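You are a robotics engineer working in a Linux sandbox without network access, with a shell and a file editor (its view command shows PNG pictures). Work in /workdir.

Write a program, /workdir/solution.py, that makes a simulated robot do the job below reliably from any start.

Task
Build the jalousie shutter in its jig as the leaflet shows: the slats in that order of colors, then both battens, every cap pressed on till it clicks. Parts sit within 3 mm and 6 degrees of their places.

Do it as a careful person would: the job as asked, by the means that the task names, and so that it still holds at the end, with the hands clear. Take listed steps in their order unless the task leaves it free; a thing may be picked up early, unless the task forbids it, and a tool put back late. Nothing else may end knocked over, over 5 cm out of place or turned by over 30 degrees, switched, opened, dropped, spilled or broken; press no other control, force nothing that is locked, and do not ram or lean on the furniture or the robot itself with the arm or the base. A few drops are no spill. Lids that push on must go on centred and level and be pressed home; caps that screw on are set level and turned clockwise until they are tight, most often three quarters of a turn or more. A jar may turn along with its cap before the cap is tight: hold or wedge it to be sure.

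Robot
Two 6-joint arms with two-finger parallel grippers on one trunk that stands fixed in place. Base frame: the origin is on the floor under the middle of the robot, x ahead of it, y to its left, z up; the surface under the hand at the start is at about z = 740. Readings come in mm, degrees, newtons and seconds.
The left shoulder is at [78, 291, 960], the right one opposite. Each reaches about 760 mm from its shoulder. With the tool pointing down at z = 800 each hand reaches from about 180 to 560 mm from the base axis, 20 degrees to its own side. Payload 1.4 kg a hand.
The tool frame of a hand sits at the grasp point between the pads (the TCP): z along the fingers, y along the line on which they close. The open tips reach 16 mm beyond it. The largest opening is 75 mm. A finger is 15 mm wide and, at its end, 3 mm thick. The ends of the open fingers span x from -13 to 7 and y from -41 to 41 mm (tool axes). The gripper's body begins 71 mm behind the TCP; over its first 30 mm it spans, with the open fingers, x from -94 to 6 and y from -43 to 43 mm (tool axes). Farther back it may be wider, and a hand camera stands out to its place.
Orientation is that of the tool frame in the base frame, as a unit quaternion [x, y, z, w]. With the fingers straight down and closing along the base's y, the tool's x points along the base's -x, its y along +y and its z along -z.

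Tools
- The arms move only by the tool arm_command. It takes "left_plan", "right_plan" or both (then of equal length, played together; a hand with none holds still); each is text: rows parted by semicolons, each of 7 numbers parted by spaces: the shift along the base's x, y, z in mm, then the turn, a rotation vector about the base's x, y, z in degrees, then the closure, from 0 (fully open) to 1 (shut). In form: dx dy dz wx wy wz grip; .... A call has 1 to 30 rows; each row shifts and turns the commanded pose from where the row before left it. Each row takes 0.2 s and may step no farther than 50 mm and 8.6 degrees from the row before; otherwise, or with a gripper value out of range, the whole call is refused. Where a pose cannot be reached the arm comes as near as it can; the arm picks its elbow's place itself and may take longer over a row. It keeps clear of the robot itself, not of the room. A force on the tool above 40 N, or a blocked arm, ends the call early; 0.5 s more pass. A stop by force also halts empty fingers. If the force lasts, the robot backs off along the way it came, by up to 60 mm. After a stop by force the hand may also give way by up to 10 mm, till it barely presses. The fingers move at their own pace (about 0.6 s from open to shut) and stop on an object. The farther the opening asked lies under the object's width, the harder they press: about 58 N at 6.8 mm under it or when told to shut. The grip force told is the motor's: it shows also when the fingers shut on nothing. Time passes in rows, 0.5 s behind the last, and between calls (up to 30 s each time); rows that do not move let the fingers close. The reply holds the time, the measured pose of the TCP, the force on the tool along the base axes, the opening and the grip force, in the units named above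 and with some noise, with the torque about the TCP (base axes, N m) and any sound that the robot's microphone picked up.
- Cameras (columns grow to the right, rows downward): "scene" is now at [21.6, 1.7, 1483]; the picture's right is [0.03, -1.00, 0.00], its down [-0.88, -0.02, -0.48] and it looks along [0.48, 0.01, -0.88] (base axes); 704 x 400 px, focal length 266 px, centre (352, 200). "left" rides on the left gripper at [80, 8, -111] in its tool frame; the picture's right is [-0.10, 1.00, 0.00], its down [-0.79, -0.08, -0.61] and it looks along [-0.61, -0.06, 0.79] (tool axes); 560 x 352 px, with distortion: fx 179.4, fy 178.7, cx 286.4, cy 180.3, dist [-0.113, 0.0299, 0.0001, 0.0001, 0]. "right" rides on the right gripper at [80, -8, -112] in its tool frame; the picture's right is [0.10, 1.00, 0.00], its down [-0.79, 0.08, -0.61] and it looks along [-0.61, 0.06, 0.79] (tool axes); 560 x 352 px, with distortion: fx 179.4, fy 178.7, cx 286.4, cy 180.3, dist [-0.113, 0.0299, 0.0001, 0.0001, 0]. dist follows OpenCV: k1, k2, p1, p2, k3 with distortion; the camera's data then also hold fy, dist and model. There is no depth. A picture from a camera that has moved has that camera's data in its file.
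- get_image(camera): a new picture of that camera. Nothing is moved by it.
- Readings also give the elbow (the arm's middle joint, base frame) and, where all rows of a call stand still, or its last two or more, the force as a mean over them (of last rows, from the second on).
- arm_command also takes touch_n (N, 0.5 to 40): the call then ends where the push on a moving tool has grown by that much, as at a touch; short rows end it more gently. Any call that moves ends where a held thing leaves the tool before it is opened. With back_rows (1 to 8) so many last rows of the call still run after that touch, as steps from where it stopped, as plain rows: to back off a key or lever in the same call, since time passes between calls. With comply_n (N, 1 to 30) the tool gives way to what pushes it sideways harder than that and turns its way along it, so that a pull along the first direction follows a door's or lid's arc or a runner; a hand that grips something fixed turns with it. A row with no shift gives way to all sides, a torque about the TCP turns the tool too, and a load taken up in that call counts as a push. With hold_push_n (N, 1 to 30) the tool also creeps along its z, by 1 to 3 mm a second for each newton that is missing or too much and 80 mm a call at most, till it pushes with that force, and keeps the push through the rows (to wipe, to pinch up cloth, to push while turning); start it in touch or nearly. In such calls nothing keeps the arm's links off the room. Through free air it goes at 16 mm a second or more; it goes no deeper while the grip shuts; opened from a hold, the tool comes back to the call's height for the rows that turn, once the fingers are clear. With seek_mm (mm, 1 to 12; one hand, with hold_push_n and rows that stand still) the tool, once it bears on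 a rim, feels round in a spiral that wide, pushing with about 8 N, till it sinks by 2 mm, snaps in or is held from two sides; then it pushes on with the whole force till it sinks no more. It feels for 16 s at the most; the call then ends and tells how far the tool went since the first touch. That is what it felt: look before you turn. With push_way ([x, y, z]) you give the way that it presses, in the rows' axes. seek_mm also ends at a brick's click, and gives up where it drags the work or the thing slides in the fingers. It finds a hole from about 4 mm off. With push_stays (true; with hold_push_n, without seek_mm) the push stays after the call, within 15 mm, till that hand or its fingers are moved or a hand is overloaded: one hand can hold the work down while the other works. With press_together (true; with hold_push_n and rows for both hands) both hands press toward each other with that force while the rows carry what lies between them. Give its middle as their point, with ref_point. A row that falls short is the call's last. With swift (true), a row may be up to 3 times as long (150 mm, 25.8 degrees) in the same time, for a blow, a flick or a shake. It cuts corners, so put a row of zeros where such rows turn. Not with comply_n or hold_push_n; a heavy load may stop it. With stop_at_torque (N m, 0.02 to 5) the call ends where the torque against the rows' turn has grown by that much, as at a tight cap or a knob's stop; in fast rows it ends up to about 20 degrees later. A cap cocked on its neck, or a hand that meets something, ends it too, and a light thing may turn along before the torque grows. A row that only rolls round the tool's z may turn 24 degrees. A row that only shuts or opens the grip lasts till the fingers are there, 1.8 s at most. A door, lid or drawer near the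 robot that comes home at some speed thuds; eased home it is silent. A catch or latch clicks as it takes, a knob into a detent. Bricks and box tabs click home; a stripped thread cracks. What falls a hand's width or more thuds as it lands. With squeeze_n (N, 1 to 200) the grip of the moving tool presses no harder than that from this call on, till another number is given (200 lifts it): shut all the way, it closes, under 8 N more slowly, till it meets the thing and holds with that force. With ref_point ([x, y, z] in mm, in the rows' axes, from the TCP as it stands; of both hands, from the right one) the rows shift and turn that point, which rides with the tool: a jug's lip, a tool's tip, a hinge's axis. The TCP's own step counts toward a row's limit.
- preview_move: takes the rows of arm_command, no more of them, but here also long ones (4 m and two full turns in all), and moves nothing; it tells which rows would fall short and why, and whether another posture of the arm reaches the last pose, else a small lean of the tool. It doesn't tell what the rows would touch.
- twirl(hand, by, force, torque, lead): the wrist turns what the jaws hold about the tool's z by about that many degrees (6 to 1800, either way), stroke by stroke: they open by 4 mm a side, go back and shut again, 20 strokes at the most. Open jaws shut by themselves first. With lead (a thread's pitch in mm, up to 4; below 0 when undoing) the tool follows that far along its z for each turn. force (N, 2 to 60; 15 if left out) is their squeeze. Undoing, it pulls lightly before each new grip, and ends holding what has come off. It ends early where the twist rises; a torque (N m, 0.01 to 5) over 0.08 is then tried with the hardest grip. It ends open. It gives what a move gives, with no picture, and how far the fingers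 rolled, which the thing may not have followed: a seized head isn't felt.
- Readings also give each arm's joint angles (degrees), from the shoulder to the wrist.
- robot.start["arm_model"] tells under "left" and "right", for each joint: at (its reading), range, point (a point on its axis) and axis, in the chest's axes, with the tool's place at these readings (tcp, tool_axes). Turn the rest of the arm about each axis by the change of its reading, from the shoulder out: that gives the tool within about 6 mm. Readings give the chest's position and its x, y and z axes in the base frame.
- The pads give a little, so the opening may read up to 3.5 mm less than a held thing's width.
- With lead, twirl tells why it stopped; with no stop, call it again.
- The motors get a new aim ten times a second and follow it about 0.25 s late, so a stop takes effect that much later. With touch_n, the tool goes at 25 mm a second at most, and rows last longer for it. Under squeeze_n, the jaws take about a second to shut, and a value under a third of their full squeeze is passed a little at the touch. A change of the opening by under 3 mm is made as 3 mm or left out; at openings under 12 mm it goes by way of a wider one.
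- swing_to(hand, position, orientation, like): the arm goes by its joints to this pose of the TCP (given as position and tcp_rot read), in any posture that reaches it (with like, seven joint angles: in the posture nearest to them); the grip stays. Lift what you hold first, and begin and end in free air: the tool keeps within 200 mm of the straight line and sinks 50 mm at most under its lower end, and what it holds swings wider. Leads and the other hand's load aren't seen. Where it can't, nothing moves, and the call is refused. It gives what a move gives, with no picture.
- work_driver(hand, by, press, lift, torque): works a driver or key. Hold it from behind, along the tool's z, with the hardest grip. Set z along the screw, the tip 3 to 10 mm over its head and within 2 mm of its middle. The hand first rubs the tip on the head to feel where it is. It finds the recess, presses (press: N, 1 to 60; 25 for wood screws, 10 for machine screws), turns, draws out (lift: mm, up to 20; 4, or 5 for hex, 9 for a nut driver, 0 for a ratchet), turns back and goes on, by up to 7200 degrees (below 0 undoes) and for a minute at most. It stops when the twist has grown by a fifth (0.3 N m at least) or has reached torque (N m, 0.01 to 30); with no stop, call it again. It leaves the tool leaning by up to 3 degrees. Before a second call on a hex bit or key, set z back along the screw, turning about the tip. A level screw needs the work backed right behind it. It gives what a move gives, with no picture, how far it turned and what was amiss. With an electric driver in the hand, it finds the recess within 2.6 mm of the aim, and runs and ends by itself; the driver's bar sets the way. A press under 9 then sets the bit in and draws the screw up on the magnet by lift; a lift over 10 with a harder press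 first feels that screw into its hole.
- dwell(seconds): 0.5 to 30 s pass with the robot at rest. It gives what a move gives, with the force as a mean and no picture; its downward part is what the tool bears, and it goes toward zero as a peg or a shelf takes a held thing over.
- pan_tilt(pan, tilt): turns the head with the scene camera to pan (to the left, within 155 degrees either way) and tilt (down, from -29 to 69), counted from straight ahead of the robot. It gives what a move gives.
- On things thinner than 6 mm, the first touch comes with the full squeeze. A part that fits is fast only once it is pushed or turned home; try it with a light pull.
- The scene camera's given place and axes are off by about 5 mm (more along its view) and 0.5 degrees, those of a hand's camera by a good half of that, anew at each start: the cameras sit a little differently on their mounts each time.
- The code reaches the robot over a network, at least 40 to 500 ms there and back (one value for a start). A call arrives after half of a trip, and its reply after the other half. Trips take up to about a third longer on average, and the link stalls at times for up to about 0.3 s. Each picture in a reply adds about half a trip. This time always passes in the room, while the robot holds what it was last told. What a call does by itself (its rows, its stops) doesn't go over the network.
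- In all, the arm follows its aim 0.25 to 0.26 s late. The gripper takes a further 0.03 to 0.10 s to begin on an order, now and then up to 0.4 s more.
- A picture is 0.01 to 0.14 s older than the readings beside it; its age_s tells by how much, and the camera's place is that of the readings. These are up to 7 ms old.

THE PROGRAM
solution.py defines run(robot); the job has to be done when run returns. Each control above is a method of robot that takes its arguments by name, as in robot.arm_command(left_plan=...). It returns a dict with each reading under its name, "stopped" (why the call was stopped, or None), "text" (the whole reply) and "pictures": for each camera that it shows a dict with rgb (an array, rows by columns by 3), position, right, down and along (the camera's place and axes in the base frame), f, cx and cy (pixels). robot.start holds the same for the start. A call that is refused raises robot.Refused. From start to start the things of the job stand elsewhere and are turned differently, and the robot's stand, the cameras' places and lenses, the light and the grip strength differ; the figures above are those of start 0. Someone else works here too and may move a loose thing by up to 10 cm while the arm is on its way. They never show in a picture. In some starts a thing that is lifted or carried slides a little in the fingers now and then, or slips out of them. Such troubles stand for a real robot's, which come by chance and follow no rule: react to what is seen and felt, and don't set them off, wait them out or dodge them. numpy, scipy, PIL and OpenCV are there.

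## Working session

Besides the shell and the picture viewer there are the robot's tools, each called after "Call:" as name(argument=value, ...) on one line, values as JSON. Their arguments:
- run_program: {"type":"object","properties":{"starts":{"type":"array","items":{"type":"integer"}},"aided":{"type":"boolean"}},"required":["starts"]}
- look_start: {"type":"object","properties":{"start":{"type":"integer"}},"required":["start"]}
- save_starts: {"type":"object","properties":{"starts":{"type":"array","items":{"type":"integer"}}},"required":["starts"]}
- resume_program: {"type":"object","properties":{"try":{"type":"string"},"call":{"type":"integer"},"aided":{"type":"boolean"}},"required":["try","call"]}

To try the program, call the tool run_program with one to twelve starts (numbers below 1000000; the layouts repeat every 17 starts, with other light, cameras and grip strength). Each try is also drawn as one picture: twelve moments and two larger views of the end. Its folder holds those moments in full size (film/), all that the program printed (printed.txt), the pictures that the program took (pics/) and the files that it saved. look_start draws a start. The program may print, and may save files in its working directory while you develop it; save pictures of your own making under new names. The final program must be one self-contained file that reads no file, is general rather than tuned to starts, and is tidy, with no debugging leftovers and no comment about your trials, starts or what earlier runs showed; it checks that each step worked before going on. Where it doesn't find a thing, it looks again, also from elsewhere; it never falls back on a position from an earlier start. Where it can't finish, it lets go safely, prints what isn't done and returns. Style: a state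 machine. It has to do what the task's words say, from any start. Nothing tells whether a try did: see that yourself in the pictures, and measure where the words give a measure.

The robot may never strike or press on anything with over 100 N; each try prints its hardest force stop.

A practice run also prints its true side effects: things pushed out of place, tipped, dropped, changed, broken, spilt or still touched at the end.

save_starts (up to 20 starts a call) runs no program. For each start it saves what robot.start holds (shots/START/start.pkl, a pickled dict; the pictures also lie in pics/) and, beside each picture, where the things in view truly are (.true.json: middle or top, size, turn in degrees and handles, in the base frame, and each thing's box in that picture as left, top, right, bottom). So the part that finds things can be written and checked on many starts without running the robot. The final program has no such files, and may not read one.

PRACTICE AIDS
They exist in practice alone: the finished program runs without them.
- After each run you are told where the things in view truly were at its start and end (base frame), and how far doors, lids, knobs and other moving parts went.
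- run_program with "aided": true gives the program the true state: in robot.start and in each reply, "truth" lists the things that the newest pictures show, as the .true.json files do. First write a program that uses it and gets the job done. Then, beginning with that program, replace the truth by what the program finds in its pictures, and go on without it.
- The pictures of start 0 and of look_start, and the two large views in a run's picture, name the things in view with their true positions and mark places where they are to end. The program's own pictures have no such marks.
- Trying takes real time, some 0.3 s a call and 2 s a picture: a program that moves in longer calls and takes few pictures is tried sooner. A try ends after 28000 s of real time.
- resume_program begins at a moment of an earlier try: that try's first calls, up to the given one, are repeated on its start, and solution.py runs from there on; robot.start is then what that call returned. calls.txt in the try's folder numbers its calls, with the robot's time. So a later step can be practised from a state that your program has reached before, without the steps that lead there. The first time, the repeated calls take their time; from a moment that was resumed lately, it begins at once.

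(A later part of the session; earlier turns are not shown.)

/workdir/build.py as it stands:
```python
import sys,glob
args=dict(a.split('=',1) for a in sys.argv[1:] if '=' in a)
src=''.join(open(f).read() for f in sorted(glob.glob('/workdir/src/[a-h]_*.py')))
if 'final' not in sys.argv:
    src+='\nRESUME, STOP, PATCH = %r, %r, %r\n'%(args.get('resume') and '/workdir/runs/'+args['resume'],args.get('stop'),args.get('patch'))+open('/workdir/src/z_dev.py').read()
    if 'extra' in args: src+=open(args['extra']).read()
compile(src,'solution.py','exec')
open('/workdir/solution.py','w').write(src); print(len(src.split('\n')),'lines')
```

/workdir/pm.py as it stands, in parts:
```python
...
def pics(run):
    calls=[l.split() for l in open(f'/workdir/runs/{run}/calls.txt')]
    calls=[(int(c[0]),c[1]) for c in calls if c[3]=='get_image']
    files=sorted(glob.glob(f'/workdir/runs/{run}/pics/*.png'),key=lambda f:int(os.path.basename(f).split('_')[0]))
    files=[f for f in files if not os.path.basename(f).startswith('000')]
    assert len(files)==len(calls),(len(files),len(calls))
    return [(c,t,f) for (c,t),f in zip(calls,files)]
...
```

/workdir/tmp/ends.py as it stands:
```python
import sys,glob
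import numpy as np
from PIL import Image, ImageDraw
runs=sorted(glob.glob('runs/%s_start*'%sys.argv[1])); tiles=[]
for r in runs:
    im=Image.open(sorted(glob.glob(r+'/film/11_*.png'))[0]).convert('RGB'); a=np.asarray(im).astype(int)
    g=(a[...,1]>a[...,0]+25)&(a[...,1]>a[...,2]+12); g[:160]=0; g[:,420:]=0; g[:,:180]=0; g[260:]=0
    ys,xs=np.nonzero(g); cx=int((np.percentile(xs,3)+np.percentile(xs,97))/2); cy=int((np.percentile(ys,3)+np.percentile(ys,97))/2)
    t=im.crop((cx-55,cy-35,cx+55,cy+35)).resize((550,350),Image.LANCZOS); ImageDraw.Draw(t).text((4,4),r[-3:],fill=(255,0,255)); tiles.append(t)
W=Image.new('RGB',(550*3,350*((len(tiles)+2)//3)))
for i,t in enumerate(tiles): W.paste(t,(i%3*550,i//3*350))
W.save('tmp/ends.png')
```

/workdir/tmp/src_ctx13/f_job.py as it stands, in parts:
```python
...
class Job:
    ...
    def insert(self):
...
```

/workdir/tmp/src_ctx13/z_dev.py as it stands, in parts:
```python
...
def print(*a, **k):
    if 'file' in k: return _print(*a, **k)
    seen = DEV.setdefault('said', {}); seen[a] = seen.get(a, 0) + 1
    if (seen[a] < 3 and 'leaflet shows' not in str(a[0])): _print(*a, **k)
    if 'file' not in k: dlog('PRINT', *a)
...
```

```bash
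cd /workdir && python3 build.py final && cp solution.py tmp/final_v3.py && diff tmp/final_v2.py solution.py; awk 'length>120{print FILENAME": "FNR}' solution.py
```

```text
2434 lines
314c314,316
< def white_balanced(rgb):
---
> def balanced(rgb):
>     """Brightens a dark picture, so that its edges count in full, and takes out the colour cast."""
>     rgb = rgb * max(1.0, 160 / float(np.percentile(rgb[::4, ::4], 90) + 1))
370c372
<             self.rgb = white_balanced(np.asarray(rgb, np.float32))
---
>             self.rgb = balanced(np.asarray(rgb, np.float32))
```

Call:
run_program(starts=[258,263,264,265,266,267,268,269,270,271,272,273])

```text
start 258: the program ran to its end; ended at 1737 s after 587 calls; force stops 0; side effects: none; picture: runs/042_start258/film.png
truly, at the start (base frame, mm): blue slat middle [446.0, 404.0, 771.0], turned -101.0 degrees; yellow slat middle [476.0, 561.0, 771.0], turned -101.0 degrees; red slat middle [454.0, 443.0, 771.0], turned -101.0 degrees; yellow slat middle [439.0, 364.0, 771.0], turned -101.0 degrees; blue slat middle [468.0, 522.0, 771.0], turned -101.0 degrees; red slat middle [461.0, 482.0, 771.0], turned -101.0 degrees; green batten middle [628.0, -76.0, 744.0], turned 3.0 degrees; green batten middle [535.0, -160.0, 744.0], turned -2.0 degrees; brass dome cap middle [547.0, -259.0, 747.0], turned 142.0 degrees; brass dome cap middle [773.0, -267.0, 747.0], turned 26.0 degrees; brass dome cap middle [328.0, -125.0, 747.0], turned -122.0 degrees; slat holder middle [457.0, 463.0, 751.0], turned -101.0 degrees; shutter frame middle [595.0, 130.0, 773.0], turned -90.0 degrees
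truly, at the end (base frame, mm): blue slat middle [594.0, 221.0, 765.0], turned -90.0 degrees; yellow slat middle [594.0, 113.0, 765.0], turned -90.0 degrees; red slat middle [593.0, 149.0, 765.0], turned -90.0 degrees; yellow slat middle [595.0, 185.0, 765.0], turned -90.0 degrees; blue slat middle [594.0, 77.0, 765.0], turned -90.0 degrees; red slat middle [594.0, 41.0, 765.0], turned -90.0 degrees; green batten middle [511.0, 130.0, 792.0], turned 90.0 degrees; green batten middle [677.0, 129.0, 792.0], turned 90.0 degrees; brass dome cap middle [677.0, 240.0, 803.0], turned -26.0 degrees; brass dome cap middle [512.0, 20.0, 803.0], turned 84.0 degrees; brass dome cap middle [677.0, 20.0, 803.0], turned -38.0 degrees; brass dome cap middle [512.0, 240.0, 803.0], turned -156.0 degrees; slat holder middle [457.0, 463.0, 751.0], turned -101.0 degrees
the leaflet shows, from the right: red, blue, yellow, red, yellow, blue
align: the hand has no room with the part as it sits
the shutter is built

start 263: the program ran to its end; ended at 1301 s after 488 calls; force stops 0; side effects: none; picture: runs/042_start263/film.png
truly, at the start (base frame, mm): blue slat middle [545.0, 358.0, 771.0], turned -103.0 degrees; yellow slat middle [581.0, 514.0, 771.0], turned -103.0 degrees; red slat middle [554.0, 397.0, 771.0], turned -103.0 degrees; yellow slat middle [536.0, 319.0, 771.0], turned -103.0 degrees; blue slat middle [572.0, 475.0, 771.0], turned -103.0 degrees; red slat middle [563.0, 436.0, 771.0], turned -103.0 degrees; green batten middle [660.0, -173.0, 744.0], turned -2.0 degrees; green batten middle [668.0, -309.0, 744.0], turned 22.0 degrees; brass dome cap middle [355.0, -200.0, 747.0], turned -159.0 degrees; brass dome cap middle [291.0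, -320.0, 747.0], turned -150.0 degrees; brass dome cap middle [295.0, -77.0, 747.0], turned 88.0 degrees; brass dome cap middle [460.0, -341.0, 747.0], turned 77.0 degrees; slat holder middle [558.0, 417.0, 751.0], turned -103.0 degrees; shutter frame middle [545.0, 80.0, 773.0], turned -90.0 degrees
truly, at the end (base frame, mm): blue slat middle [545.0, 171.0, 765.0], turned -90.0 degrees; yellow slat middle [545.0, 63.0, 765.0], turned -90.0 degrees; red slat middle [545.0, 99.0, 765.0], turned -90.0 degrees; yellow slat middle [545.0, 135.0, 765.0], turned -90.0 degrees; blue slat middle [545.0, 27.0, 765.0], turned -90.0 degrees; red slat middle [544.0, -9.0, 765.0], turned -90.0 degrees; green batten middle [463.0, 80.0, 792.0], turned 90.0 degrees; green batten middle [628.0, 80.0, 792.0], turned 90.0 degrees; brass dome cap middle [463.0, -30.0, 803.0], turned 142.0 degrees; brass dome cap middle [463.0, 190.0, 803.0], turned -159.0 degrees; brass dome cap middle [628.0, 190.0, 803.0], turned -149.0 degrees; brass dome cap middle [628.0, -30.0, 803.0], turned 57.0 degrees; slat holder middle [558.0, 417.0, 751.0], turned -103.0 degrees; yellow fork post middle [600.0, -725.0, 835.0], turned -90.0 degrees
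the leaflet shows, from the right: red, blue, yellow, red, yellow, blue
pick: the ends of the part are not seen where they should be
present: the part is not seen in the hand
the shutter is built

start 264: the program ran to its end; ended at 1663 s after 610 calls; force stops 0; side effects: none; picture: runs/042_start264/film.png
truly, at the start (base frame, mm): blue slat middle [461.0, 226.0, 771.0], turned -109.0 degrees; yellow slat middle [513.0, 377.0, 771.0], turned -109.0 degrees; red slat middle [474.0, 264.0, 771.0], turned -109.0 degrees; yellow slat middle [448.0, 188.0, 771.0], turned -109.0 degrees; blue slat middle [500.0, 339.0, 771.0], turned -109.0 degrees; red slat middle [487.0, 301.0, 771.0], turned -109.0 degrees; green batten middle [454.0, -53.0, 744.0], turned -92.0 degrees; green batten middle [697.0, -294.0, 744.0], turned 6.0 degrees; brass dome cap middle [573.0, -478.0, 747.0], turned -127.0 degrees; brass dome cap middle [492.0, -270.0, 747.0], turned -147.0 degrees; brass dome cap middle [626.0, -210.0, 747.0], turned -63.0 degrees; brass dome cap middle [756.0, -379.0, 747.0], turned 20.0 degrees; slat holder middle [481.0, 283.0, 751.0], turned -109.0 degrees
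truly, at the end (base frame, mm): blue slat middle [645.0, 71.0, 765.0], turned -90.0 degrees; yellow slat middle [644.0, 35.0, 765.0], turned -90.0 degrees; red slat middle [645.0, -1.0, 765.0], turned -90.0 degrees; yellow slat middle [645.0, -37.0, 765.0], turned -90.0 degrees; blue slat middle [645.0, -73.0, 765.0], turned -90.0 degrees; red slat middle [645.0, -109.0, 765.0], turned 90.0 degrees; green batten middle [727.0, -20.0, 792.0], turned -90.0 degrees; green batten middle [562.0, -20.0, 792.0], turned 90.0 degrees; brass dome cap middle [562.0, -130.0, 803.0], turned -92.0 degrees; brass dome cap middle [727.0, 91.0, 803.0], turned -54.0 degrees; brass dome cap middle [727.0, -129.0, 803.0], turned -81.0 degrees; brass dome cap middle [562.0, 90.0, 803.0], turned 78.0 degrees; slat holder middle [481.0, 283.0, 751.0], turned -109.0 degrees
the leaflet shows, from the right: red, blue, yellow, red, yellow, blue
hand_over: the part is not seen in the hand
tug: cap 4 has not gone onto its pin
align: the part is not seen in the hand
the shutter is built

start 265: the program ran to its end; ended at 1296 s after 481 calls; force stops 0; side effects: none; picture: runs/042_start265/film.png
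truly, at the start (base frame, mm): blue slat middle [463.0, 341.0, 771.0], turned -113.0 degrees; yellow slat middle [525.0, 489.0, 771.0], turned -113.0 degrees; red slat middle [479.0, 378.0, 771.0], turned -113.0 degrees; yellow slat middle [447.0, 305.0, 771.0], turned -113.0 degrees; blue slat middle [510.0, 452.0, 771.0], turned -113.0 degrees; red slat middle [494.0, 415.0, 771.0], turned -113.0 degrees; green batten middle [488.0, -152.0, 744.0], turned 3.0 degrees; green batten middle [667.0, -219.0, 744.0], turned -179.0 degrees; brass dome cap middle [425.0, -424.0, 747.0], turned -160.0 degrees; brass dome cap middle [540.0, -348.0, 747.0], turned -6.0 degrees; brass dome cap middle [612.0, -314.0, 747.0], turned 119.0 degrees; brass dome cap middle [340.0, -300.0, 747.0], turned -44.0 degrees; slat holder middle [486.0, 397.0, 751.0], turned -113.0 degrees; shutter frame middle [545.0, 80.0, 773.0], turned -90.0 degrees
truly, at the end (base frame, mm): blue slat middle [545.0, 171.0, 765.0], turned -90.0 degrees; yellow slat middle [545.0, 63.0, 765.0], turned -90.0 degrees; red slat middle [545.0, 99.0, 765.0], turned -90.0 degrees; yellow slat middle [545.0, 135.0, 765.0], turned -90.0 degrees; blue slat middle [545.0, 27.0, 765.0], turned -90.0 degrees; red slat middle [545.0, -9.0, 765.0], turned -90.0 degrees; green batten middle [463.0, 81.0, 792.0], turned 90.0 degrees; green batten middle [629.0, 81.0, 792.0], turned -90.0 degrees; brass dome cap middle [463.0, 190.0, 803.0], turned -24.0 degrees; brass dome cap middle [463.0, -30.0, 803.0], turned 53.0 degrees; brass dome cap middle [628.0, -30.0, 803.0], turned 134.0 degrees; brass dome cap middle [628.0, 190.0, 803.0], turned 18.0 degrees; slat holder middle [486.0, 397.0, 751.0], turned -113.0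 degrees; yellow fork post middle [600.0, -725.0, 835.0], turned -90.0 degrees
the leaflet shows, from the right: red, blue, yellow, red, yellow, blue
pick: the part is not where it was seen
pick: the ends of the part are not seen where they should be
the shutter is built

start 266: the program ran to its end; ended at 1349 s after 494 calls; force stops 0; side effects: none; picture: runs/042_start266/film.png
truly, at the start (base frame, mm): blue slat middle [392.0, 436.0, 771.0], turned -96.0 degrees; yellow slat middle [409.0, 595.0, 771.0], turned -96.0 degrees; red slat middle [396.0, 476.0, 771.0], turned -96.0 degrees; yellow slat middle [388.0, 396.0, 771.0], turned -96.0 degrees; blue slat middle [404.0, 555.0, 771.0], turned -96.0 degrees; red slat middle [400.0, 516.0, 771.0], turned -96.0 degrees; green batten middle [704.0, -19.0, 744.0], turned 3.0 degrees; green batten middle [499.0, -319.0, 744.0], turned -86.0 degrees; brass dome cap middle [535.0, -95.0, 747.0], turned -2.0 degrees; brass dome cap middle [351.0, -273.0, 747.0], turned 92.0 degrees; brass dome cap middle [559.0, -172.0, 747.0], turned -96.0 degrees; brass dome cap middle [439.0, -142.0, 747.0], turned -12.0 degrees; shutter frame middle [545.0, 180.0, 773.0], turned -90.0 degrees; slat holder middle [398.0, 496.0, 751.0], turned -96.0 degrees; yellow fork post middle [600.0, -625.0, 835.0], turned -90.0 degrees; yellow fork post middle [600.0, -685.0, 835.0], turned -90.0 degrees
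truly, at the end (base frame, mm): blue slat middle [544.0, 271.0, 765.0], turned -90.0 degrees; yellow slat middle [544.0, 163.0, 765.0], turned -90.0 degrees; red slat middle [544.0, 199.0, 765.0], turned -90.0 degrees; yellow slat middle [544.0, 235.0, 765.0], turned -90.0 degrees; blue slat middle [545.0, 127.0, 765.0], turned -90.0 degrees; red slat middle [544.0, 91.0, 765.0], turned -90.0 degrees; green batten middle [463.0, 180.0, 792.0], turned 90.0 degrees; green batten middle [628.0, 180.0, 792.0], turned -90.0 degrees; brass dome cap middle [628.0, 70.0, 803.0], turned 8.0 degrees; brass dome cap middle [463.0, 290.0, 803.0], turned 141.0 degrees; brass dome cap middle [463.0, 70.0, 803.0], turned -51.0 degrees; brass dome cap middle [628.0, 290.0, 803.0], turned 54.0 degrees; slat holder middle [398.0, 494.0, 751.0], turned -96.0 degrees; yellow fork post middle [600.0, -625.0, 835.0], turned -90.0 degrees; yellow fork post middle [600.0, -685.0, 835.0], turned -90.0 degrees; post holder middle [600.0, -715.0, 758.0], turned -90.0 degrees
the leaflet shows, from the right: red, blue, yellow, red, yellow, blue
present: the part is not seen in the hand
pick: the part is not where it was seen
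the shutter is built

start 267: the program ran to its end; ended at 1283 s after 490 calls; force stops 0; side effects: none; picture: runs/042_start267/film.png
truly, at the start (base frame, mm): blue slat middle [466.0, 290.0, 771.0], turned -100.0 degrees; yellow slat middle [494.0, 447.0, 771.0], turned -100.0 degrees; red slat middle [473.0, 329.0, 771.0], turned -100.0 degrees; yellow slat middle [459.0, 250.0, 771.0], turned -100.0 degrees; blue slat middle [487.0, 408.0, 771.0], turned -100.0 degrees; red slat middle [480.0, 369.0, 771.0], turned -100.0 degrees; green batten middle [594.0, -232.0, 744.0], turned -3.0 degrees; green batten middle [465.0, -478.0, 744.0], turned 83.0 degrees; brass dome cap middle [641.0, -284.0, 747.0], turned 121.0 degrees; brass dome cap middle [323.0, -299.0, 747.0], turned 33.0 degrees; brass dome cap middle [309.0, -170.0, 747.0], turned -170.0 degrees; brass dome cap middle [376.0, -97.0, 747.0], turned -142.0 degrees; shutter frame middle [545.0, 30.0, 773.0], turned -90.0 degrees; slat holder middle [477.0, 349.0, 751.0], turned -100.0 degrees
truly, at the end (base frame, mm): blue slat middle [545.0, -23.0, 765.0], turned -90.0 degrees; yellow slat middle [545.0, 13.0, 765.0], turned -90.0 degrees; red slat middle [546.0, -59.0, 765.0], turned -90.0 degrees; yellow slat middle [545.0, 85.0, 765.0], turned -90.0 degrees; blue slat middle [544.0, 121.0, 765.0], turned -90.0 degrees; red slat middle [544.0, 49.0, 765.0], turned -90.0 degrees; green batten middle [463.0, 30.0, 792.0], turned 90.0 degrees; green batten middle [628.0, 30.0, 792.0], turned -90.0 degrees; brass dome cap middle [462.0, 140.0, 803.0], turned 19.0 degrees; slat holder middle [477.0, 349.0, 751.0], turned -100.0 degrees; yellow fork post middle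 [600.0, -775.0, 835.0], turned -90.0 degrees
the leaflet shows, from the right: red, blue, yellow, red, yellow, blue
the shutter is built

start 268: the program ran to its end; ended at 1185 s after 452 calls; force stops 0; side effects: none; picture: runs/042_start268/film.png
truly, at the start (base frame, mm): blue slat middle [433.0, 368.0, 771.0], turned -120.0 degrees; yellow slat middle [513.0, 506.0, 771.0], turned -120.0 degrees; red slat middle [453.0, 402.0, 771.0], turned -120.0 degrees; yellow slat middle [413.0, 333.0, 771.0], turned -120.0 degrees; blue slat middle [493.0, 471.0, 771.0], turned -120.0 degrees; red slat middle [473.0, 437.0, 771.0], turned -120.0 degrees; green batten middle [558.0, -186.0, 744.0], turned 1.0 degrees; green batten middle [483.0, -284.0, 744.0], turned 1.0 degrees; brass dome cap middle [319.0, -41.0, 747.0], turned 3.0 degrees; brass dome cap middle [597.0, -375.0, 747.0], turned -167.0 degrees; brass dome cap middle [328.0, -112.0, 747.0], turned 44.0 degrees; brass dome cap middle [446.0, -379.0, 747.0], turned -91.0 degrees; shutter frame middle [545.0, 80.0, 773.0], turned -90.0 degrees; slat holder middle [463.0, 419.0, 751.0], turned -120.0 degrees
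truly, at the end (base frame, mm): blue slat middle [545.0, 171.0, 765.0], turned -90.0 degrees; yellow slat middle [544.0, 63.0, 765.0], turned -90.0 degrees; red slat middle [545.0, -9.0, 765.0], turned -90.0 degrees; yellow slat middle [546.0, 135.0, 765.0], turned -90.0 degrees; blue slat middle [545.0, 26.0, 765.0], turned -90.0 degrees; red slat middle [546.0, 99.0, 765.0], turned -90.0 degrees; green batten middle [627.0, 79.0, 792.0], turned 90.0 degrees; green batten middle [463.0, 80.0, 792.0], turned 90.0 degrees; brass dome cap middle [627.0, -30.0, 803.0], turned -160.0 degrees; brass dome cap middle [463.0, 190.0, 803.0], turned 179.0 degrees; brass dome cap middle [462.0, -30.0, 803.0], turned -106.0 degrees; slat holder middle [463.0, 420.0, 751.0], turned -120.0 degrees; yellow fork post middle [600.0, -725.0, 835.0], turned -90.0 degrees
the leaflet shows, from the right: red, blue, yellow, red, yellow, blue
pick: the ends of the part are not seen where they should be
pick: the ends of the part are not seen where they should be
the shutter is built

start 269: the program ran to its end; ended at 1647 s after 606 calls; force stops 2, the hardest at 42 N; side effects: none; picture: runs/042_start269/film.png
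truly, at the start (base frame, mm): blue slat middle [516.0, 359.0, 771.0], turned -85.0 degrees; yellow slat middle [502.0, 519.0, 771.0], turned -85.0 degrees; red slat middle [512.0, 399.0, 771.0], turned -85.0 degrees; yellow slat middle [519.0, 320.0, 771.0], turned -85.0 degrees; blue slat middle [506.0, 479.0, 771.0], turned -85.0 degrees; red slat middle [509.0, 439.0, 771.0], turned -85.0 degrees; green batten middle [585.0, -145.0, 744.0], turned 0.0 degrees; green batten middle [485.0, -230.0, 744.0], turned -2.0 degrees; brass dome cap middle [504.0, -104.0, 747.0], turned 72.0 degrees; brass dome cap middle [398.0, -285.0, 747.0], turned 11.0 degrees; brass dome cap middle [591.0, -104.0, 747.0], turned 162.0 degrees; brass dome cap middle [535.0, -314.0, 747.0], turned -148.0 degrees; slat holder middle [511.0, 419.0, 751.0], turned -85.0 degrees
truly, at the end (base frame, mm): blue slat middle [545.0, 171.0, 765.0], turned -90.0 degrees; yellow slat middle [544.0, 63.0, 765.0], turned -90.0 degrees; red slat middle [544.0, 99.0, 765.0], turned -90.0 degrees; yellow slat middle [546.0, 135.0, 765.0], turned -90.0 degrees; blue slat middle [544.0, 27.0, 765.0], turned -90.0 degrees; red slat middle [545.0, -9.0, 765.0], turned 90.0 degrees; green batten middle [628.0, 80.0, 792.0], turned 90.0 degrees; green batten middle [462.0, 82.0, 792.0], turned 90.0 degrees; brass dome cap middle [628.0, 190.0, 803.0], turned 52.0 degrees; brass dome cap middle [462.0, -29.0, 803.0], turned 117.0 degrees; brass dome cap middle [463.0, 191.0, 803.0], turned 170.0 degrees; slat holder middle [511.0, 419.0, 751.0], turned -85.0 degrees; yellow fork post middle [600.0, -725.0, 835.0], turned -90.0 degrees
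the leaflet shows, from the right: red, blue, yellow, red, yellow, blue
pick: the ends of the part are not seen where they should be
insert: the hand has no room with the part as it sits
pick: the ends of the part are not seen where they should be
pick: the ends of the part are not seen where they should be
pick: the ends of the part are not seen where they should be
pick: the ends of the part are not seen where they should be
pick: the ends of the part are not seen where they should be
pick: the hand does not get down to the cap
pick: stopped in row 7 (left hand): the force on the tool passed its limit at 42 N (the readings are from after the stop); the commanded pose is now the measured one
recover: stopped in row 7 (left hand): the force on the tool passed its limit at 41 N (the readings are from after the stop); the commanded pose is now the measured one
the shutter is built

start 270: the program ran to its end; ended at 1551 s after 563 calls; force stops 0; side effects: none; picture: runs/042_start270/film.png
truly, at the start (base frame, mm): blue slat middle [515.0, 318.0, 771.0], turned -91.0 degrees; yellow slat middle [517.0, 478.0, 771.0], turned -91.0 degrees; red slat middle [515.0, 358.0, 771.0], turned -91.0 degrees; yellow slat middle [515.0, 278.0, 771.0], turned -91.0 degrees; blue slat middle [516.0, 438.0, 771.0], turned -91.0 degrees; red slat middle [516.0, 398.0, 771.0], turned -91.0 degrees; green batten middle [589.0, -181.0, 744.0], turned 4.0 degrees; green batten middle [641.0, -248.0, 744.0], turned 3.0 degrees; brass dome cap middle [365.0, -36.0, 747.0], turned 40.0 degrees; brass dome cap middle [374.0, -316.0, 747.0], turned 38.0 degrees; brass dome cap middle [396.0, -230.0, 747.0], turned 40.0 degrees; brass dome cap middle [431.0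, -232.0, 747.0], turned 1.0 degrees; slat holder middle [516.0, 378.0, 751.0], turned -91.0 degrees
truly, at the end (base frame, mm): blue slat middle [595.0, 121.0, 765.0], turned -90.0 degrees; yellow slat middle [595.0, 13.0, 765.0], turned -90.0 degrees; red slat middle [595.0, -59.0, 765.0], turned -90.0 degrees; yellow slat middle [595.0, 85.0, 765.0], turned -90.0 degrees; blue slat middle [594.0, -23.0, 765.0], turned -90.0 degrees; red slat middle [595.0, 49.0, 765.0], turned -90.0 degrees; green batten middle [513.0, 31.0, 792.0], turned 90.0 degrees; green batten middle [678.0, 29.0, 792.0], turned 90.0 degrees; brass dome cap middle [677.0, -80.0, 803.0], turned -38.0 degrees; brass dome cap middle [513.0, 141.0, 803.0], turned 156.0 degrees; brass dome cap middle [678.0, 140.0, 803.0], turned 119.0 degrees; brass dome cap middle [512.0, -79.0, 803.0], turned -50.0 degrees; slat holder middle [516.0, 378.0, 751.0], turned -91.0 degrees
the leaflet shows, from the right: red, blue, yellow, red, yellow, blue
pick: the ends of the part are not seen where they should be
the shutter is built

start 271: the program ran to its end; ended at 1598 s after 553 calls; force stops 0; side effects: none; picture: runs/042_start271/film.png
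truly, at the start (base frame, mm): blue slat middle [459.0, 305.0, 771.0], turned -96.0 degrees; yellow slat middle [475.0, 464.0, 771.0], turned -96.0 degrees; red slat middle [463.0, 344.0, 771.0], turned -96.0 degrees; yellow slat middle [455.0, 265.0, 771.0], turned -96.0 degrees; blue slat middle [471.0, 424.0, 771.0], turned -96.0 degrees; red slat middle [467.0, 384.0, 771.0], turned -96.0 degrees; green batten middle [744.0, -195.0, 744.0], turned -1.0 degrees; green batten middle [550.0, -292.0, 744.0], turned -172.0 degrees; brass dome cap middle [581.0, -446.0, 747.0], turned -20.0 degrees; brass dome cap middle [413.0, -394.0, 747.0], turned 104.0 degrees; brass dome cap middle [511.0, -411.0, 747.0], turned 136.0 degrees; brass dome cap middle [362.0, -71.0, 747.0], turned -29.0 degrees; shutter frame middle [595.0, 30.0, 773.0], turned -90.0 degrees; slat holder middle [465.0, 364.0, 751.0], turned -96.0 degrees
truly, at the end (base frame, mm): blue slat middle [595.0, 120.0, 765.0], turned -90.0 degrees; yellow slat middle [595.0, 12.0, 765.0], turned -90.0 degrees; red slat middle [596.0, 48.0, 765.0], turned -90.0 degrees; yellow slat middle [595.0, 84.0, 765.0], turned -90.0 degrees; blue slat middle [595.0, -24.0, 765.0], turned -90.0 degrees; red slat middle [595.0, -60.0, 765.0], turned -90.0 degrees; green batten middle [513.0, 29.0, 792.0], turned 90.0 degrees; green batten middle [679.0, 29.0, 792.0], turned -90.0 degrees; brass dome cap middle [678.0, -80.0, 803.0], turned 38.0 degrees; brass dome cap middle [513.0, 139.0, 803.0], turned -127.0 degrees; brass dome cap middle [513.0, -81.0, 803.0], turned 178.0 degrees; slat holder middle [465.0, 364.0, 751.0], turned -96.0 degrees
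the leaflet shows, from the right: red, blue, yellow, red, yellow, blue
pick: the ends of the part are not seen where they should be
pick: the ends of the part are not seen where they should be
insert: the far batten has not gone in at both ends
the shutter is built

start 272: the program ran to its end; ended at 1742 s after 684 calls; force stops 0; side effects: none; picture: runs/042_start272/film.png
truly, at the start (base frame, mm): blue slat middle [510.0, 336.0, 771.0], turned -79.0 degrees; yellow slat middle [481.0, 493.0, 771.0], turned -79.0 degrees; red slat middle [503.0, 375.0, 771.0], turned -79.0 degrees; yellow slat middle [518.0, 296.0, 771.0], turned -79.0 degrees; blue slat middle [488.0, 454.0, 771.0], turned -79.0 degrees; red slat middle [496.0, 414.0, 771.0], turned -79.0 degrees; green batten middle [579.0, -150.0, 744.0], turned -6.0 degrees; green batten middle [600.0, -235.0, 744.0], turned 0.0 degrees; brass dome cap middle [488.0, -429.0, 747.0], turned -158.0 degrees; brass dome cap middle [440.0, -284.0, 747.0], turned 88.0 degrees; brass dome cap middle [265.0, -111.0, 747.0], turned -110.0 degrees; brass dome cap middle [533.0, -291.0, 747.0], turned -156.0 degrees; shutter frame middle [545.0, 80.0, 773.0], turned -90.0 degrees; slat holder middle [499.0, 395.0, 751.0], turned -79.0 degrees
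truly, at the end (base frame, mm): blue slat middle [544.0, 170.0, 765.0], turned -90.0 degrees; yellow slat middle [544.0, 62.0, 765.0], turned -90.0 degrees; red slat middle [544.0, 98.0, 765.0], turned -90.0 degrees; yellow slat middle [544.0, 134.0, 765.0], turned -90.0 degrees; blue slat middle [544.0, 26.0, 765.0], turned -90.0 degrees; red slat middle [544.0, -10.0, 765.0], turned -90.0 degrees; green batten middle [628.0, 80.0, 792.0], turned 90.0 degrees; green batten middle [462.0, 79.0, 792.0], turned 90.0 degrees; brass dome cap middle [462.0, -30.0, 803.0], turned -108.0 degrees; brass dome cap middle [627.0, -31.0, 803.0], turned 169.0 degrees; brass dome cap middle [462.0, 190.0, 803.0], turned -39.0 degrees; slat holder middle [500.0, 394.0, 751.0], turned -79.0 degrees; yellow fork post middle [600.0, -725.0, 835.0], turned -90.0 degrees
the leaflet shows, from the right: red, blue, yellow, red, yellow, blue
present: the right arm has fallen short
insert: the far batten does not go in
insert: the far batten does not go in
tug: cap 1 has not gone onto its pin
tug: cap 1 has not gone onto its pin
align: the part is not seen in the hand
the shutter is built

start 273: the program ran to its end; ended at 1285 s after 495 calls; force stops 0; side effects: none; picture: runs/042_start273/film.png
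truly, at the start (base frame, mm): blue slat middle [455.0, 443.0, 771.0], turned -69.0 degrees; yellow slat middle [397.0, 592.0, 771.0], turned -69.0 degrees; red slat middle [441.0, 480.0, 771.0], turned -69.0 degrees; yellow slat middle [470.0, 405.0, 771.0], turned -69.0 degrees; blue slat middle [412.0, 554.0, 771.0], turned -69.0 degrees; red slat middle [426.0, 517.0, 771.0], turned -69.0 degrees; green batten middle [620.0, -46.0, 744.0], turned -2.0 degrees; green batten middle [630.0, -134.0, 744.0], turned -176.0 degrees; brass dome cap middle [497.0, -248.0, 747.0], turned -2.0 degrees; brass dome cap middle [540.0, -219.0, 747.0], turned 98.0 degrees; brass dome cap middle [614.0, -216.0, 747.0], turned 29.0 degrees; brass dome cap middle [444.0, -236.0, 747.0], turned 10.0 degrees; slat holder middle [434.0, 498.0, 751.0], turned -69.0 degrees; yellow fork post middle [600.0, -685.0, 835.0], turned -90.0 degrees
truly, at the end (base frame, mm): blue slat middle [545.0, 271.0, 765.0], turned -90.0 degrees; yellow slat middle [546.0, 163.0, 765.0], turned -90.0 degrees; red slat middle [545.0, 199.0, 765.0], turned -90.0 degrees; yellow slat middle [546.0, 235.0, 765.0], turned -90.0 degrees; blue slat middle [545.0, 127.0, 765.0], turned -90.0 degrees; red slat middle [545.0, 91.0, 765.0], turned -90.0 degrees; green batten middle [463.0, 181.0, 792.0], turned 90.0 degrees; green batten middle [629.0, 181.0, 792.0], turned -90.0 degrees; brass dome cap middle [628.0, 290.0, 803.0], turned 67.0 degrees; brass dome cap middle [463.0, 71.0, 803.0], turned 174.0 degrees; brass dome cap middle [463.0, 291.0, 803.0], turned 105.0 degrees; brass dome cap middle [628.0, 70.0, 803.0], turned 28.0 degrees; slat holder middle [434.0, 498.0, 751.0], turned -69.0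 degrees; yellow fork post middle [600.0, -625.0, 835.0], turned -90.0 degrees; yellow fork post middle [600.0, -685.0, 835.0], turned -90.0 degrees
the leaflet shows, from the right: red, blue, yellow, red, yellow, blue
pick: the ends of the part are not seen where they should be
regrip: cap 4 has not clicked
the shutter is built
```

```bash
cd /workdir && python3 tmp/ends.py 042 && python3 - <<'E'
import sys
sys.path.insert(0,'/workdir')
from pm import pics
print([(c,f.split('_')[-1][:-4][0]) for c,t,f in pics('042_start269') if c>=380])
E
ls runs/042_start269/pics | tail -150 | grep png | tr '\n' ' '
```

```text
[(381, 'l'), (382, 'r'), (388, 'l'), (389, 'r'), (396, 'l'), (397, 'r'), (401, 'l'), (402, 'r'), (405, 's'), (407, 'r'), (409, 'r'), (411, 'r'), (414, 'r'), (421, 'l'), (422, 'r'), (427, 'l'), (428, 'r'), (439, 's'), (442, 'l'), (444, 'l'), (446, 'l'), (449, 'l'), (458, 's'), (461, 'l'), (463, 'l'), (465, 'l'), (473, 's'), (476, 'l'), (478, 'l'), (480, 'l'), (487, 'l'), (498, 'r'), (499, 'l'), (505, 'r'), (506, 'l'), (523, 's'), (525, 'r'), (527, 'r'), (530, 'r'), (533, 'r'), (541, 'l'), (542, 'r'), (548, 'l'), (549, 'r'), (552, 'l'), (553, 'r'), (564, 's'), (566, 'r'), (568, 'r'), (570, 'r'), (573, 'r'), (579, 'l'), (580, 'r'), (583, 'l'), (584, 'r'), (590, 'l'), (591, 'r')]
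369_left.png 372_left.png 374_left.png 383_right.png 384_left.png 388_right.png 389_left.png 392_right.png 393_left.png 397_left.png 398_right.png 401_scene.png 403_right.png 406_right.png 414_left.png 415_right.png 418_left.png 419_right.png 426_left.png 427_right.png 433_left.png 434_right.png 441_left.png 442_right.png 446_left.png 447_right.png 450_scene.png 452_right.png 454_right.png 456_right.png 459_right.png 466_left.png 467_right.png 473_left.png 474_right.png 485_scene.png 488_left.png 490_left.png 492_left.png 495_left.png 504_scene.png 507_left.png 509_left.png 511_left.png 519_scene.png 522_left.png 524_left.png 526_left.png 533_left.png 545_right.png 546_left.png 552_right.png 553_left.png 570_scene.png 572_right.png 574_right.png 577_right.png 580_right.png 588_left.png 589_right.png 595_left.png 596_right.png 600_left.png 601_right.png 612_scene.png 614_right.png 616_right.png 618_right.png 621_right.png 627_left.png 628_right.png 631_left.png 632_right.png 638_left.png 639_right.png 
```

View /workdir/tmp/ends.png

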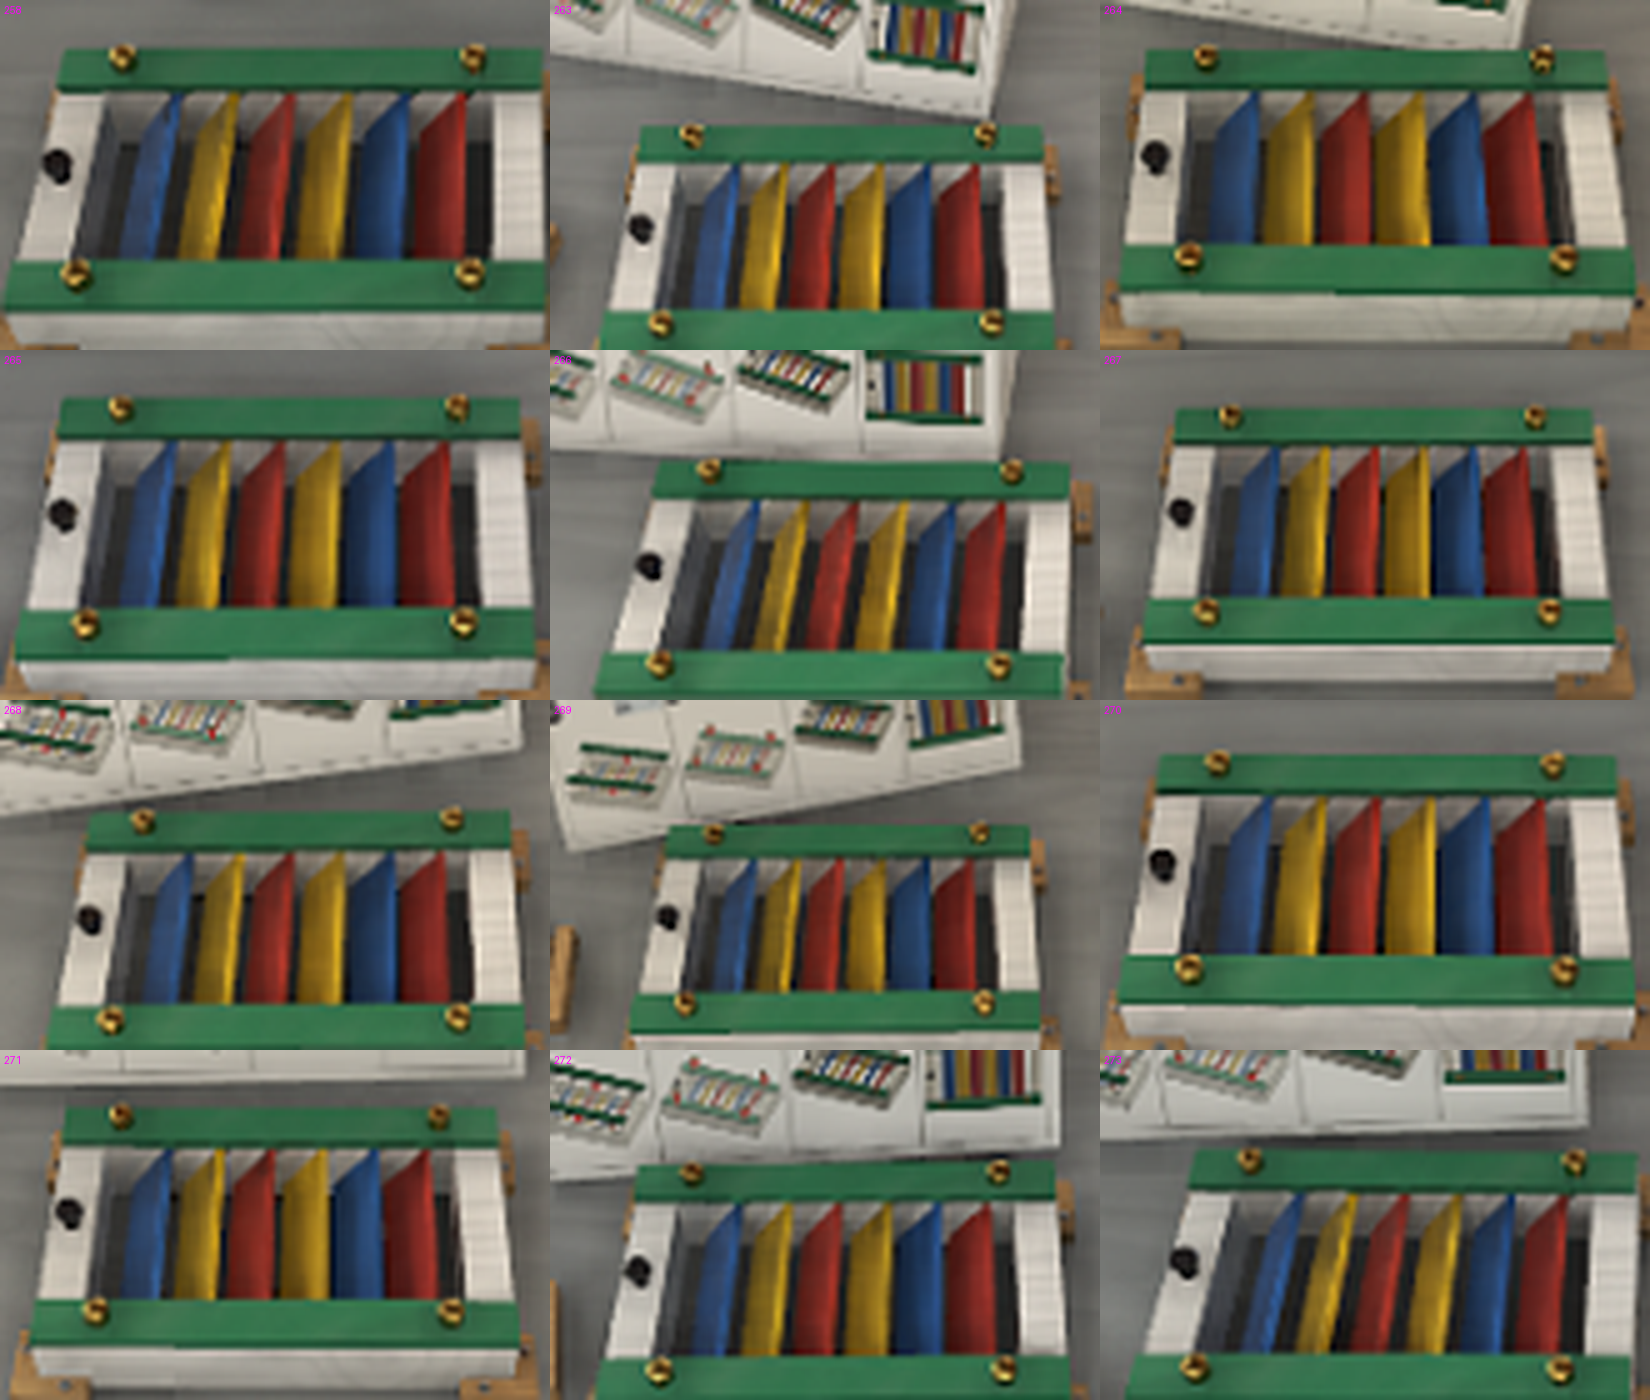

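```bash
cd /workdir && python3 pm.py 042_start269 439 487 4 0.75; sed -n 445,490p runs/042_start269/calls.txt | tr '\n' ';'; sed -n 200,262p src/e_plan.py; grep -n "def route" -A48 src/e_plan.py
```

```text
445 1229.2 s arm_command;446 1229.4 s get_image;447 1232.7 s arm_command;448 1234.9 s arm_command;449 1235.1 s get_image;450 1238.0 s arm_command;451 1240.2 s arm_command;452 1242.3 s arm_command;453 1244.5 s arm_command;454 1246.7 s arm_command;455 1249.0 s arm_command;456 1255.8 s arm_command;457 1257.2 s arm_command;458 1257.4 s get_image;459 1269.5 s arm_command;460 1270.4 s arm_command;461 1270.6 s get_image;462 1278.1 s arm_command;463 1278.4 s get_image;464 1284.7 s arm_command;465 1285.0 s get_image;466 1288.3 s arm_command;467 1290.5 s arm_command;468 1292.6 s arm_command;469 1294.7 s arm_command;470 1295.7 s swing_to;471 1302.5 s arm_command;472 1303.6 s arm_command;473 1303.8 s get_image;474 1315.8 s arm_command;475 1317.0 s arm_command;476 1317.2 s get_image;477 1325.5 s arm_command;478 1325.7 s get_image;479 1331.4 s arm_command;480 1331.6 s get_image;481 1334.9 s arm_command;482 1337.0 s arm_command;483 1339.1 s arm_command;484 1341.3 s arm_command;485 1343.4 s arm_command;486 1345.6 s arm_command;487 1345.8 s get_image;488 1349.1 s arm_command;489 1351.2 s arm_command;490 1353.3 s arm_command;        """The cost of working at each of these poses of the tool, coming along a way and drawing back."""
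        stations = shift(*np.outer(-way, (0, 0.4 * stretch, stretch)))[:, None] @ tools.reshape(-1, 4, 4)
        stations = np.concatenate([stations, stations[:1] @ shift(z=-WITHDRAWAL)])
        angles, slack = arm.calibration.solve(stations)
        costs = strain(slack.min(0), 2.5) + self.chance.exponential(self.whim, slack.shape[1])
        openings = np.broadcast_to(openings, tools.shape[:-2]).ravel()
        for which in np.array_split(np.flatnonzero(np.isfinite(costs)), np.isfinite(costs).sum() // 300 + 1):
            costs[which] += strain(self.room(arm, stations[:, which], openings[which], things).min(0), 0.0, 4.0)
            costs[which] += strain(self.link_room(arm, angles[0, which], things) - 7.5, 0.0, 10.0)
        return costs.reshape(tools.shape[:-2])

    def grips(self, arm, kind):
        """The grips in which the palm and the camera stay off the part."""
        grips, palm = GRIPS[kind], PALM_SKIN[arm.side]
        return grips[(kind.SOLID.distance(carry(grips.poses, palm[:, :3])) - palm[:, 3]).min(-1) > 4]

    def picking(self, arm, part, grips, things=None):
        """The cost of picking a part up, for each grip and symmetry."""
        tools = part.pose @ SYMMETRIES[type(part)] @ grips.poses[:, None]
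        things = things or self.bench.things(part)
        return self.rate(arm, tools, grips.widths[:, None] + GAPE, UPRIGHT, STAND_OFF, things)

    def placing(self, arm, berth, grips):
        """The cost of putting a part in its berth, for each grip, target and point of release."""
        tools = berth.targets @ grips.poses[:, None]
        return np.stack([self.rate(arm, berth.short_of(tools, release), grips.widths[:, None] + LET_GO, berth.way,
                                   berth.entry + 25 - release, self.bench.things()) + berth.costs + 0.07 * release
                         for release in berth.releases], -1)

    def meetings(self, kind):
        """Poses in free air in which a part might change hands."""
        poses = shift(*self.uniform((270, -120, 880), (460, 120, 1020), 3000).T)
        poses[:, :3, :3] = Rotation.from_quat(self.chance.normal(size=(3000, 4))).as_matrix()
        return self.in_free_air(kind, poses)

    def in_free_air(self, kind, poses):
        return poses[carry(poses, kind.SOLID.corners)[..., Z].min(-1) > TABLE + 125]

    def hazard(self, kind, poses):
        """The cost of a part's being high up at these poses, or over anything but the bare table before the frame."""
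        points = carry(inverse(self.bench.frame.pose) @ poses, grid((-0.7, 0, 0.7), (0,), (0,)) * kind.SOLID.extent)
        beyond, short = np.maximum(points[..., X] - CLEAR_STRIP[1], 0), np.maximum(CLEAR_STRIP[0] - points[..., X], 0)
        return (beyond / 40 + short / 15 + (points[..., Z] - 200) / 150).mean(-1)

    def swapping(self, giver, kind, gives, takes, meetings):
        """Yields, for each grip of the giver, the cost of handing over to each of the taker's at each meeting."""
        taker = self.other(giver)
        giving, taking = (strain(arm.calibration.solve(meetings @ grips.poses[:, None])[1], 10)
                          for arm, grips in ((giver, gives), (taker, takes)))
        points, margins = taker.skin(takes.poses, takes.widths + GAPE)
        taking += self.hazard(kind, meetings)
        for pose, width, cost in zip(gives.poses, gives.widths, giving):
            room = (distance(points, giver.hand(pose, width + GAPE)) - margins).min(-1)
            crowding = np.where(room > 10, 15 / np.maximum(room, 1), np.inf)
            yield (SWAP_COST + crowding + takes.costs)[:, None] + cost + taking

    def takes(self, taker, berth, swaps):
        """The best grips for the hand that takes a part over, with what the rest of the way costs."""
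        grips = self.grips(taker, berth.kind)
        grips = grips.shortlist(120, self.chance) if swaps else grips
        return self.onward(taker, berth, grips, swaps).shortlist(24, self.chance).under(SYMMETRIES[berth.kind])

    def free_spots(self, tilts=(0, -7, 7)):
464:    def route(self, arm, goal, wanted):
465-        """Waypoints by which the arm gets to these angles without touching anything; None if there are none."""
466-        things, opening = self.obstacles(arm), max(arm.opening, arm.width)
467-        ends = np.array([arm.aim, goal])
468-        lifts = shift(*self.uniform((-90, -60, 30), (10, 60, 170), 20).T)
469-        lifted = arm.calibration.solve(lifts[:, None] @ arm.calibration.frames(ends)[:, 6])[0].reshape(-1, 6)
470-        between = ends[0] + self.uniform((0,), (1,), 50) * (goal - ends[0]) + self.chance.normal(0, 22, (50, 6))
471-        nodes = np.vstack([ends, PARKED, lifted, between])
472-        angles, slack = arm.calibration.solve(arm.calibration.frames(nodes)[:, 6])
473-        rooms = self.whole_room(arm, nodes, opening, things)
474-        usable = (np.arange(len(nodes)) < 2) | ((slack > 5) & (rooms > wanted + 5) & (norm(angles - nodes) < 1))
475-        if rooms[1] < 0:
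476-            return None
477-        nodes, rooms = nodes[usable], rooms[usable]
478-        lengths = norm((nodes[:, None] - nodes) * (1, 1, 0.8, 0.5, 0.4, 0.3)) + 3
479-        proven = np.zeros(lengths.shape, bool)
480-        for _ in range(150):
481-            total, before = dijkstra(lengths, indices=1, return_predecessors=True)
482-            if not np.isfinite(total[0]):
483-                return None
484-            path = [0]
485-            while path[-1] != 1:
486-                path.append(before[path[-1]])
487-            for a, b in zip(path, path[1:]):
488-                if not proven[a, b]:
489-                    room = self.whole_room(arm, np.array(arm.steps(nodes[a], nodes[b], 12)), opening, things).min()
490-                    if room < min(wanted, min(rooms[a], rooms[b]) - 1, max(0.7 * min(rooms[a], rooms[b]), 0)):
491-                        lengths[a, b] = lengths[b, a] = np.inf
492-                        break
493-                    proven[a, b] = proven[b, a] = True
494-            else:
495-                return nodes[path[1:]]
496-        return None
```

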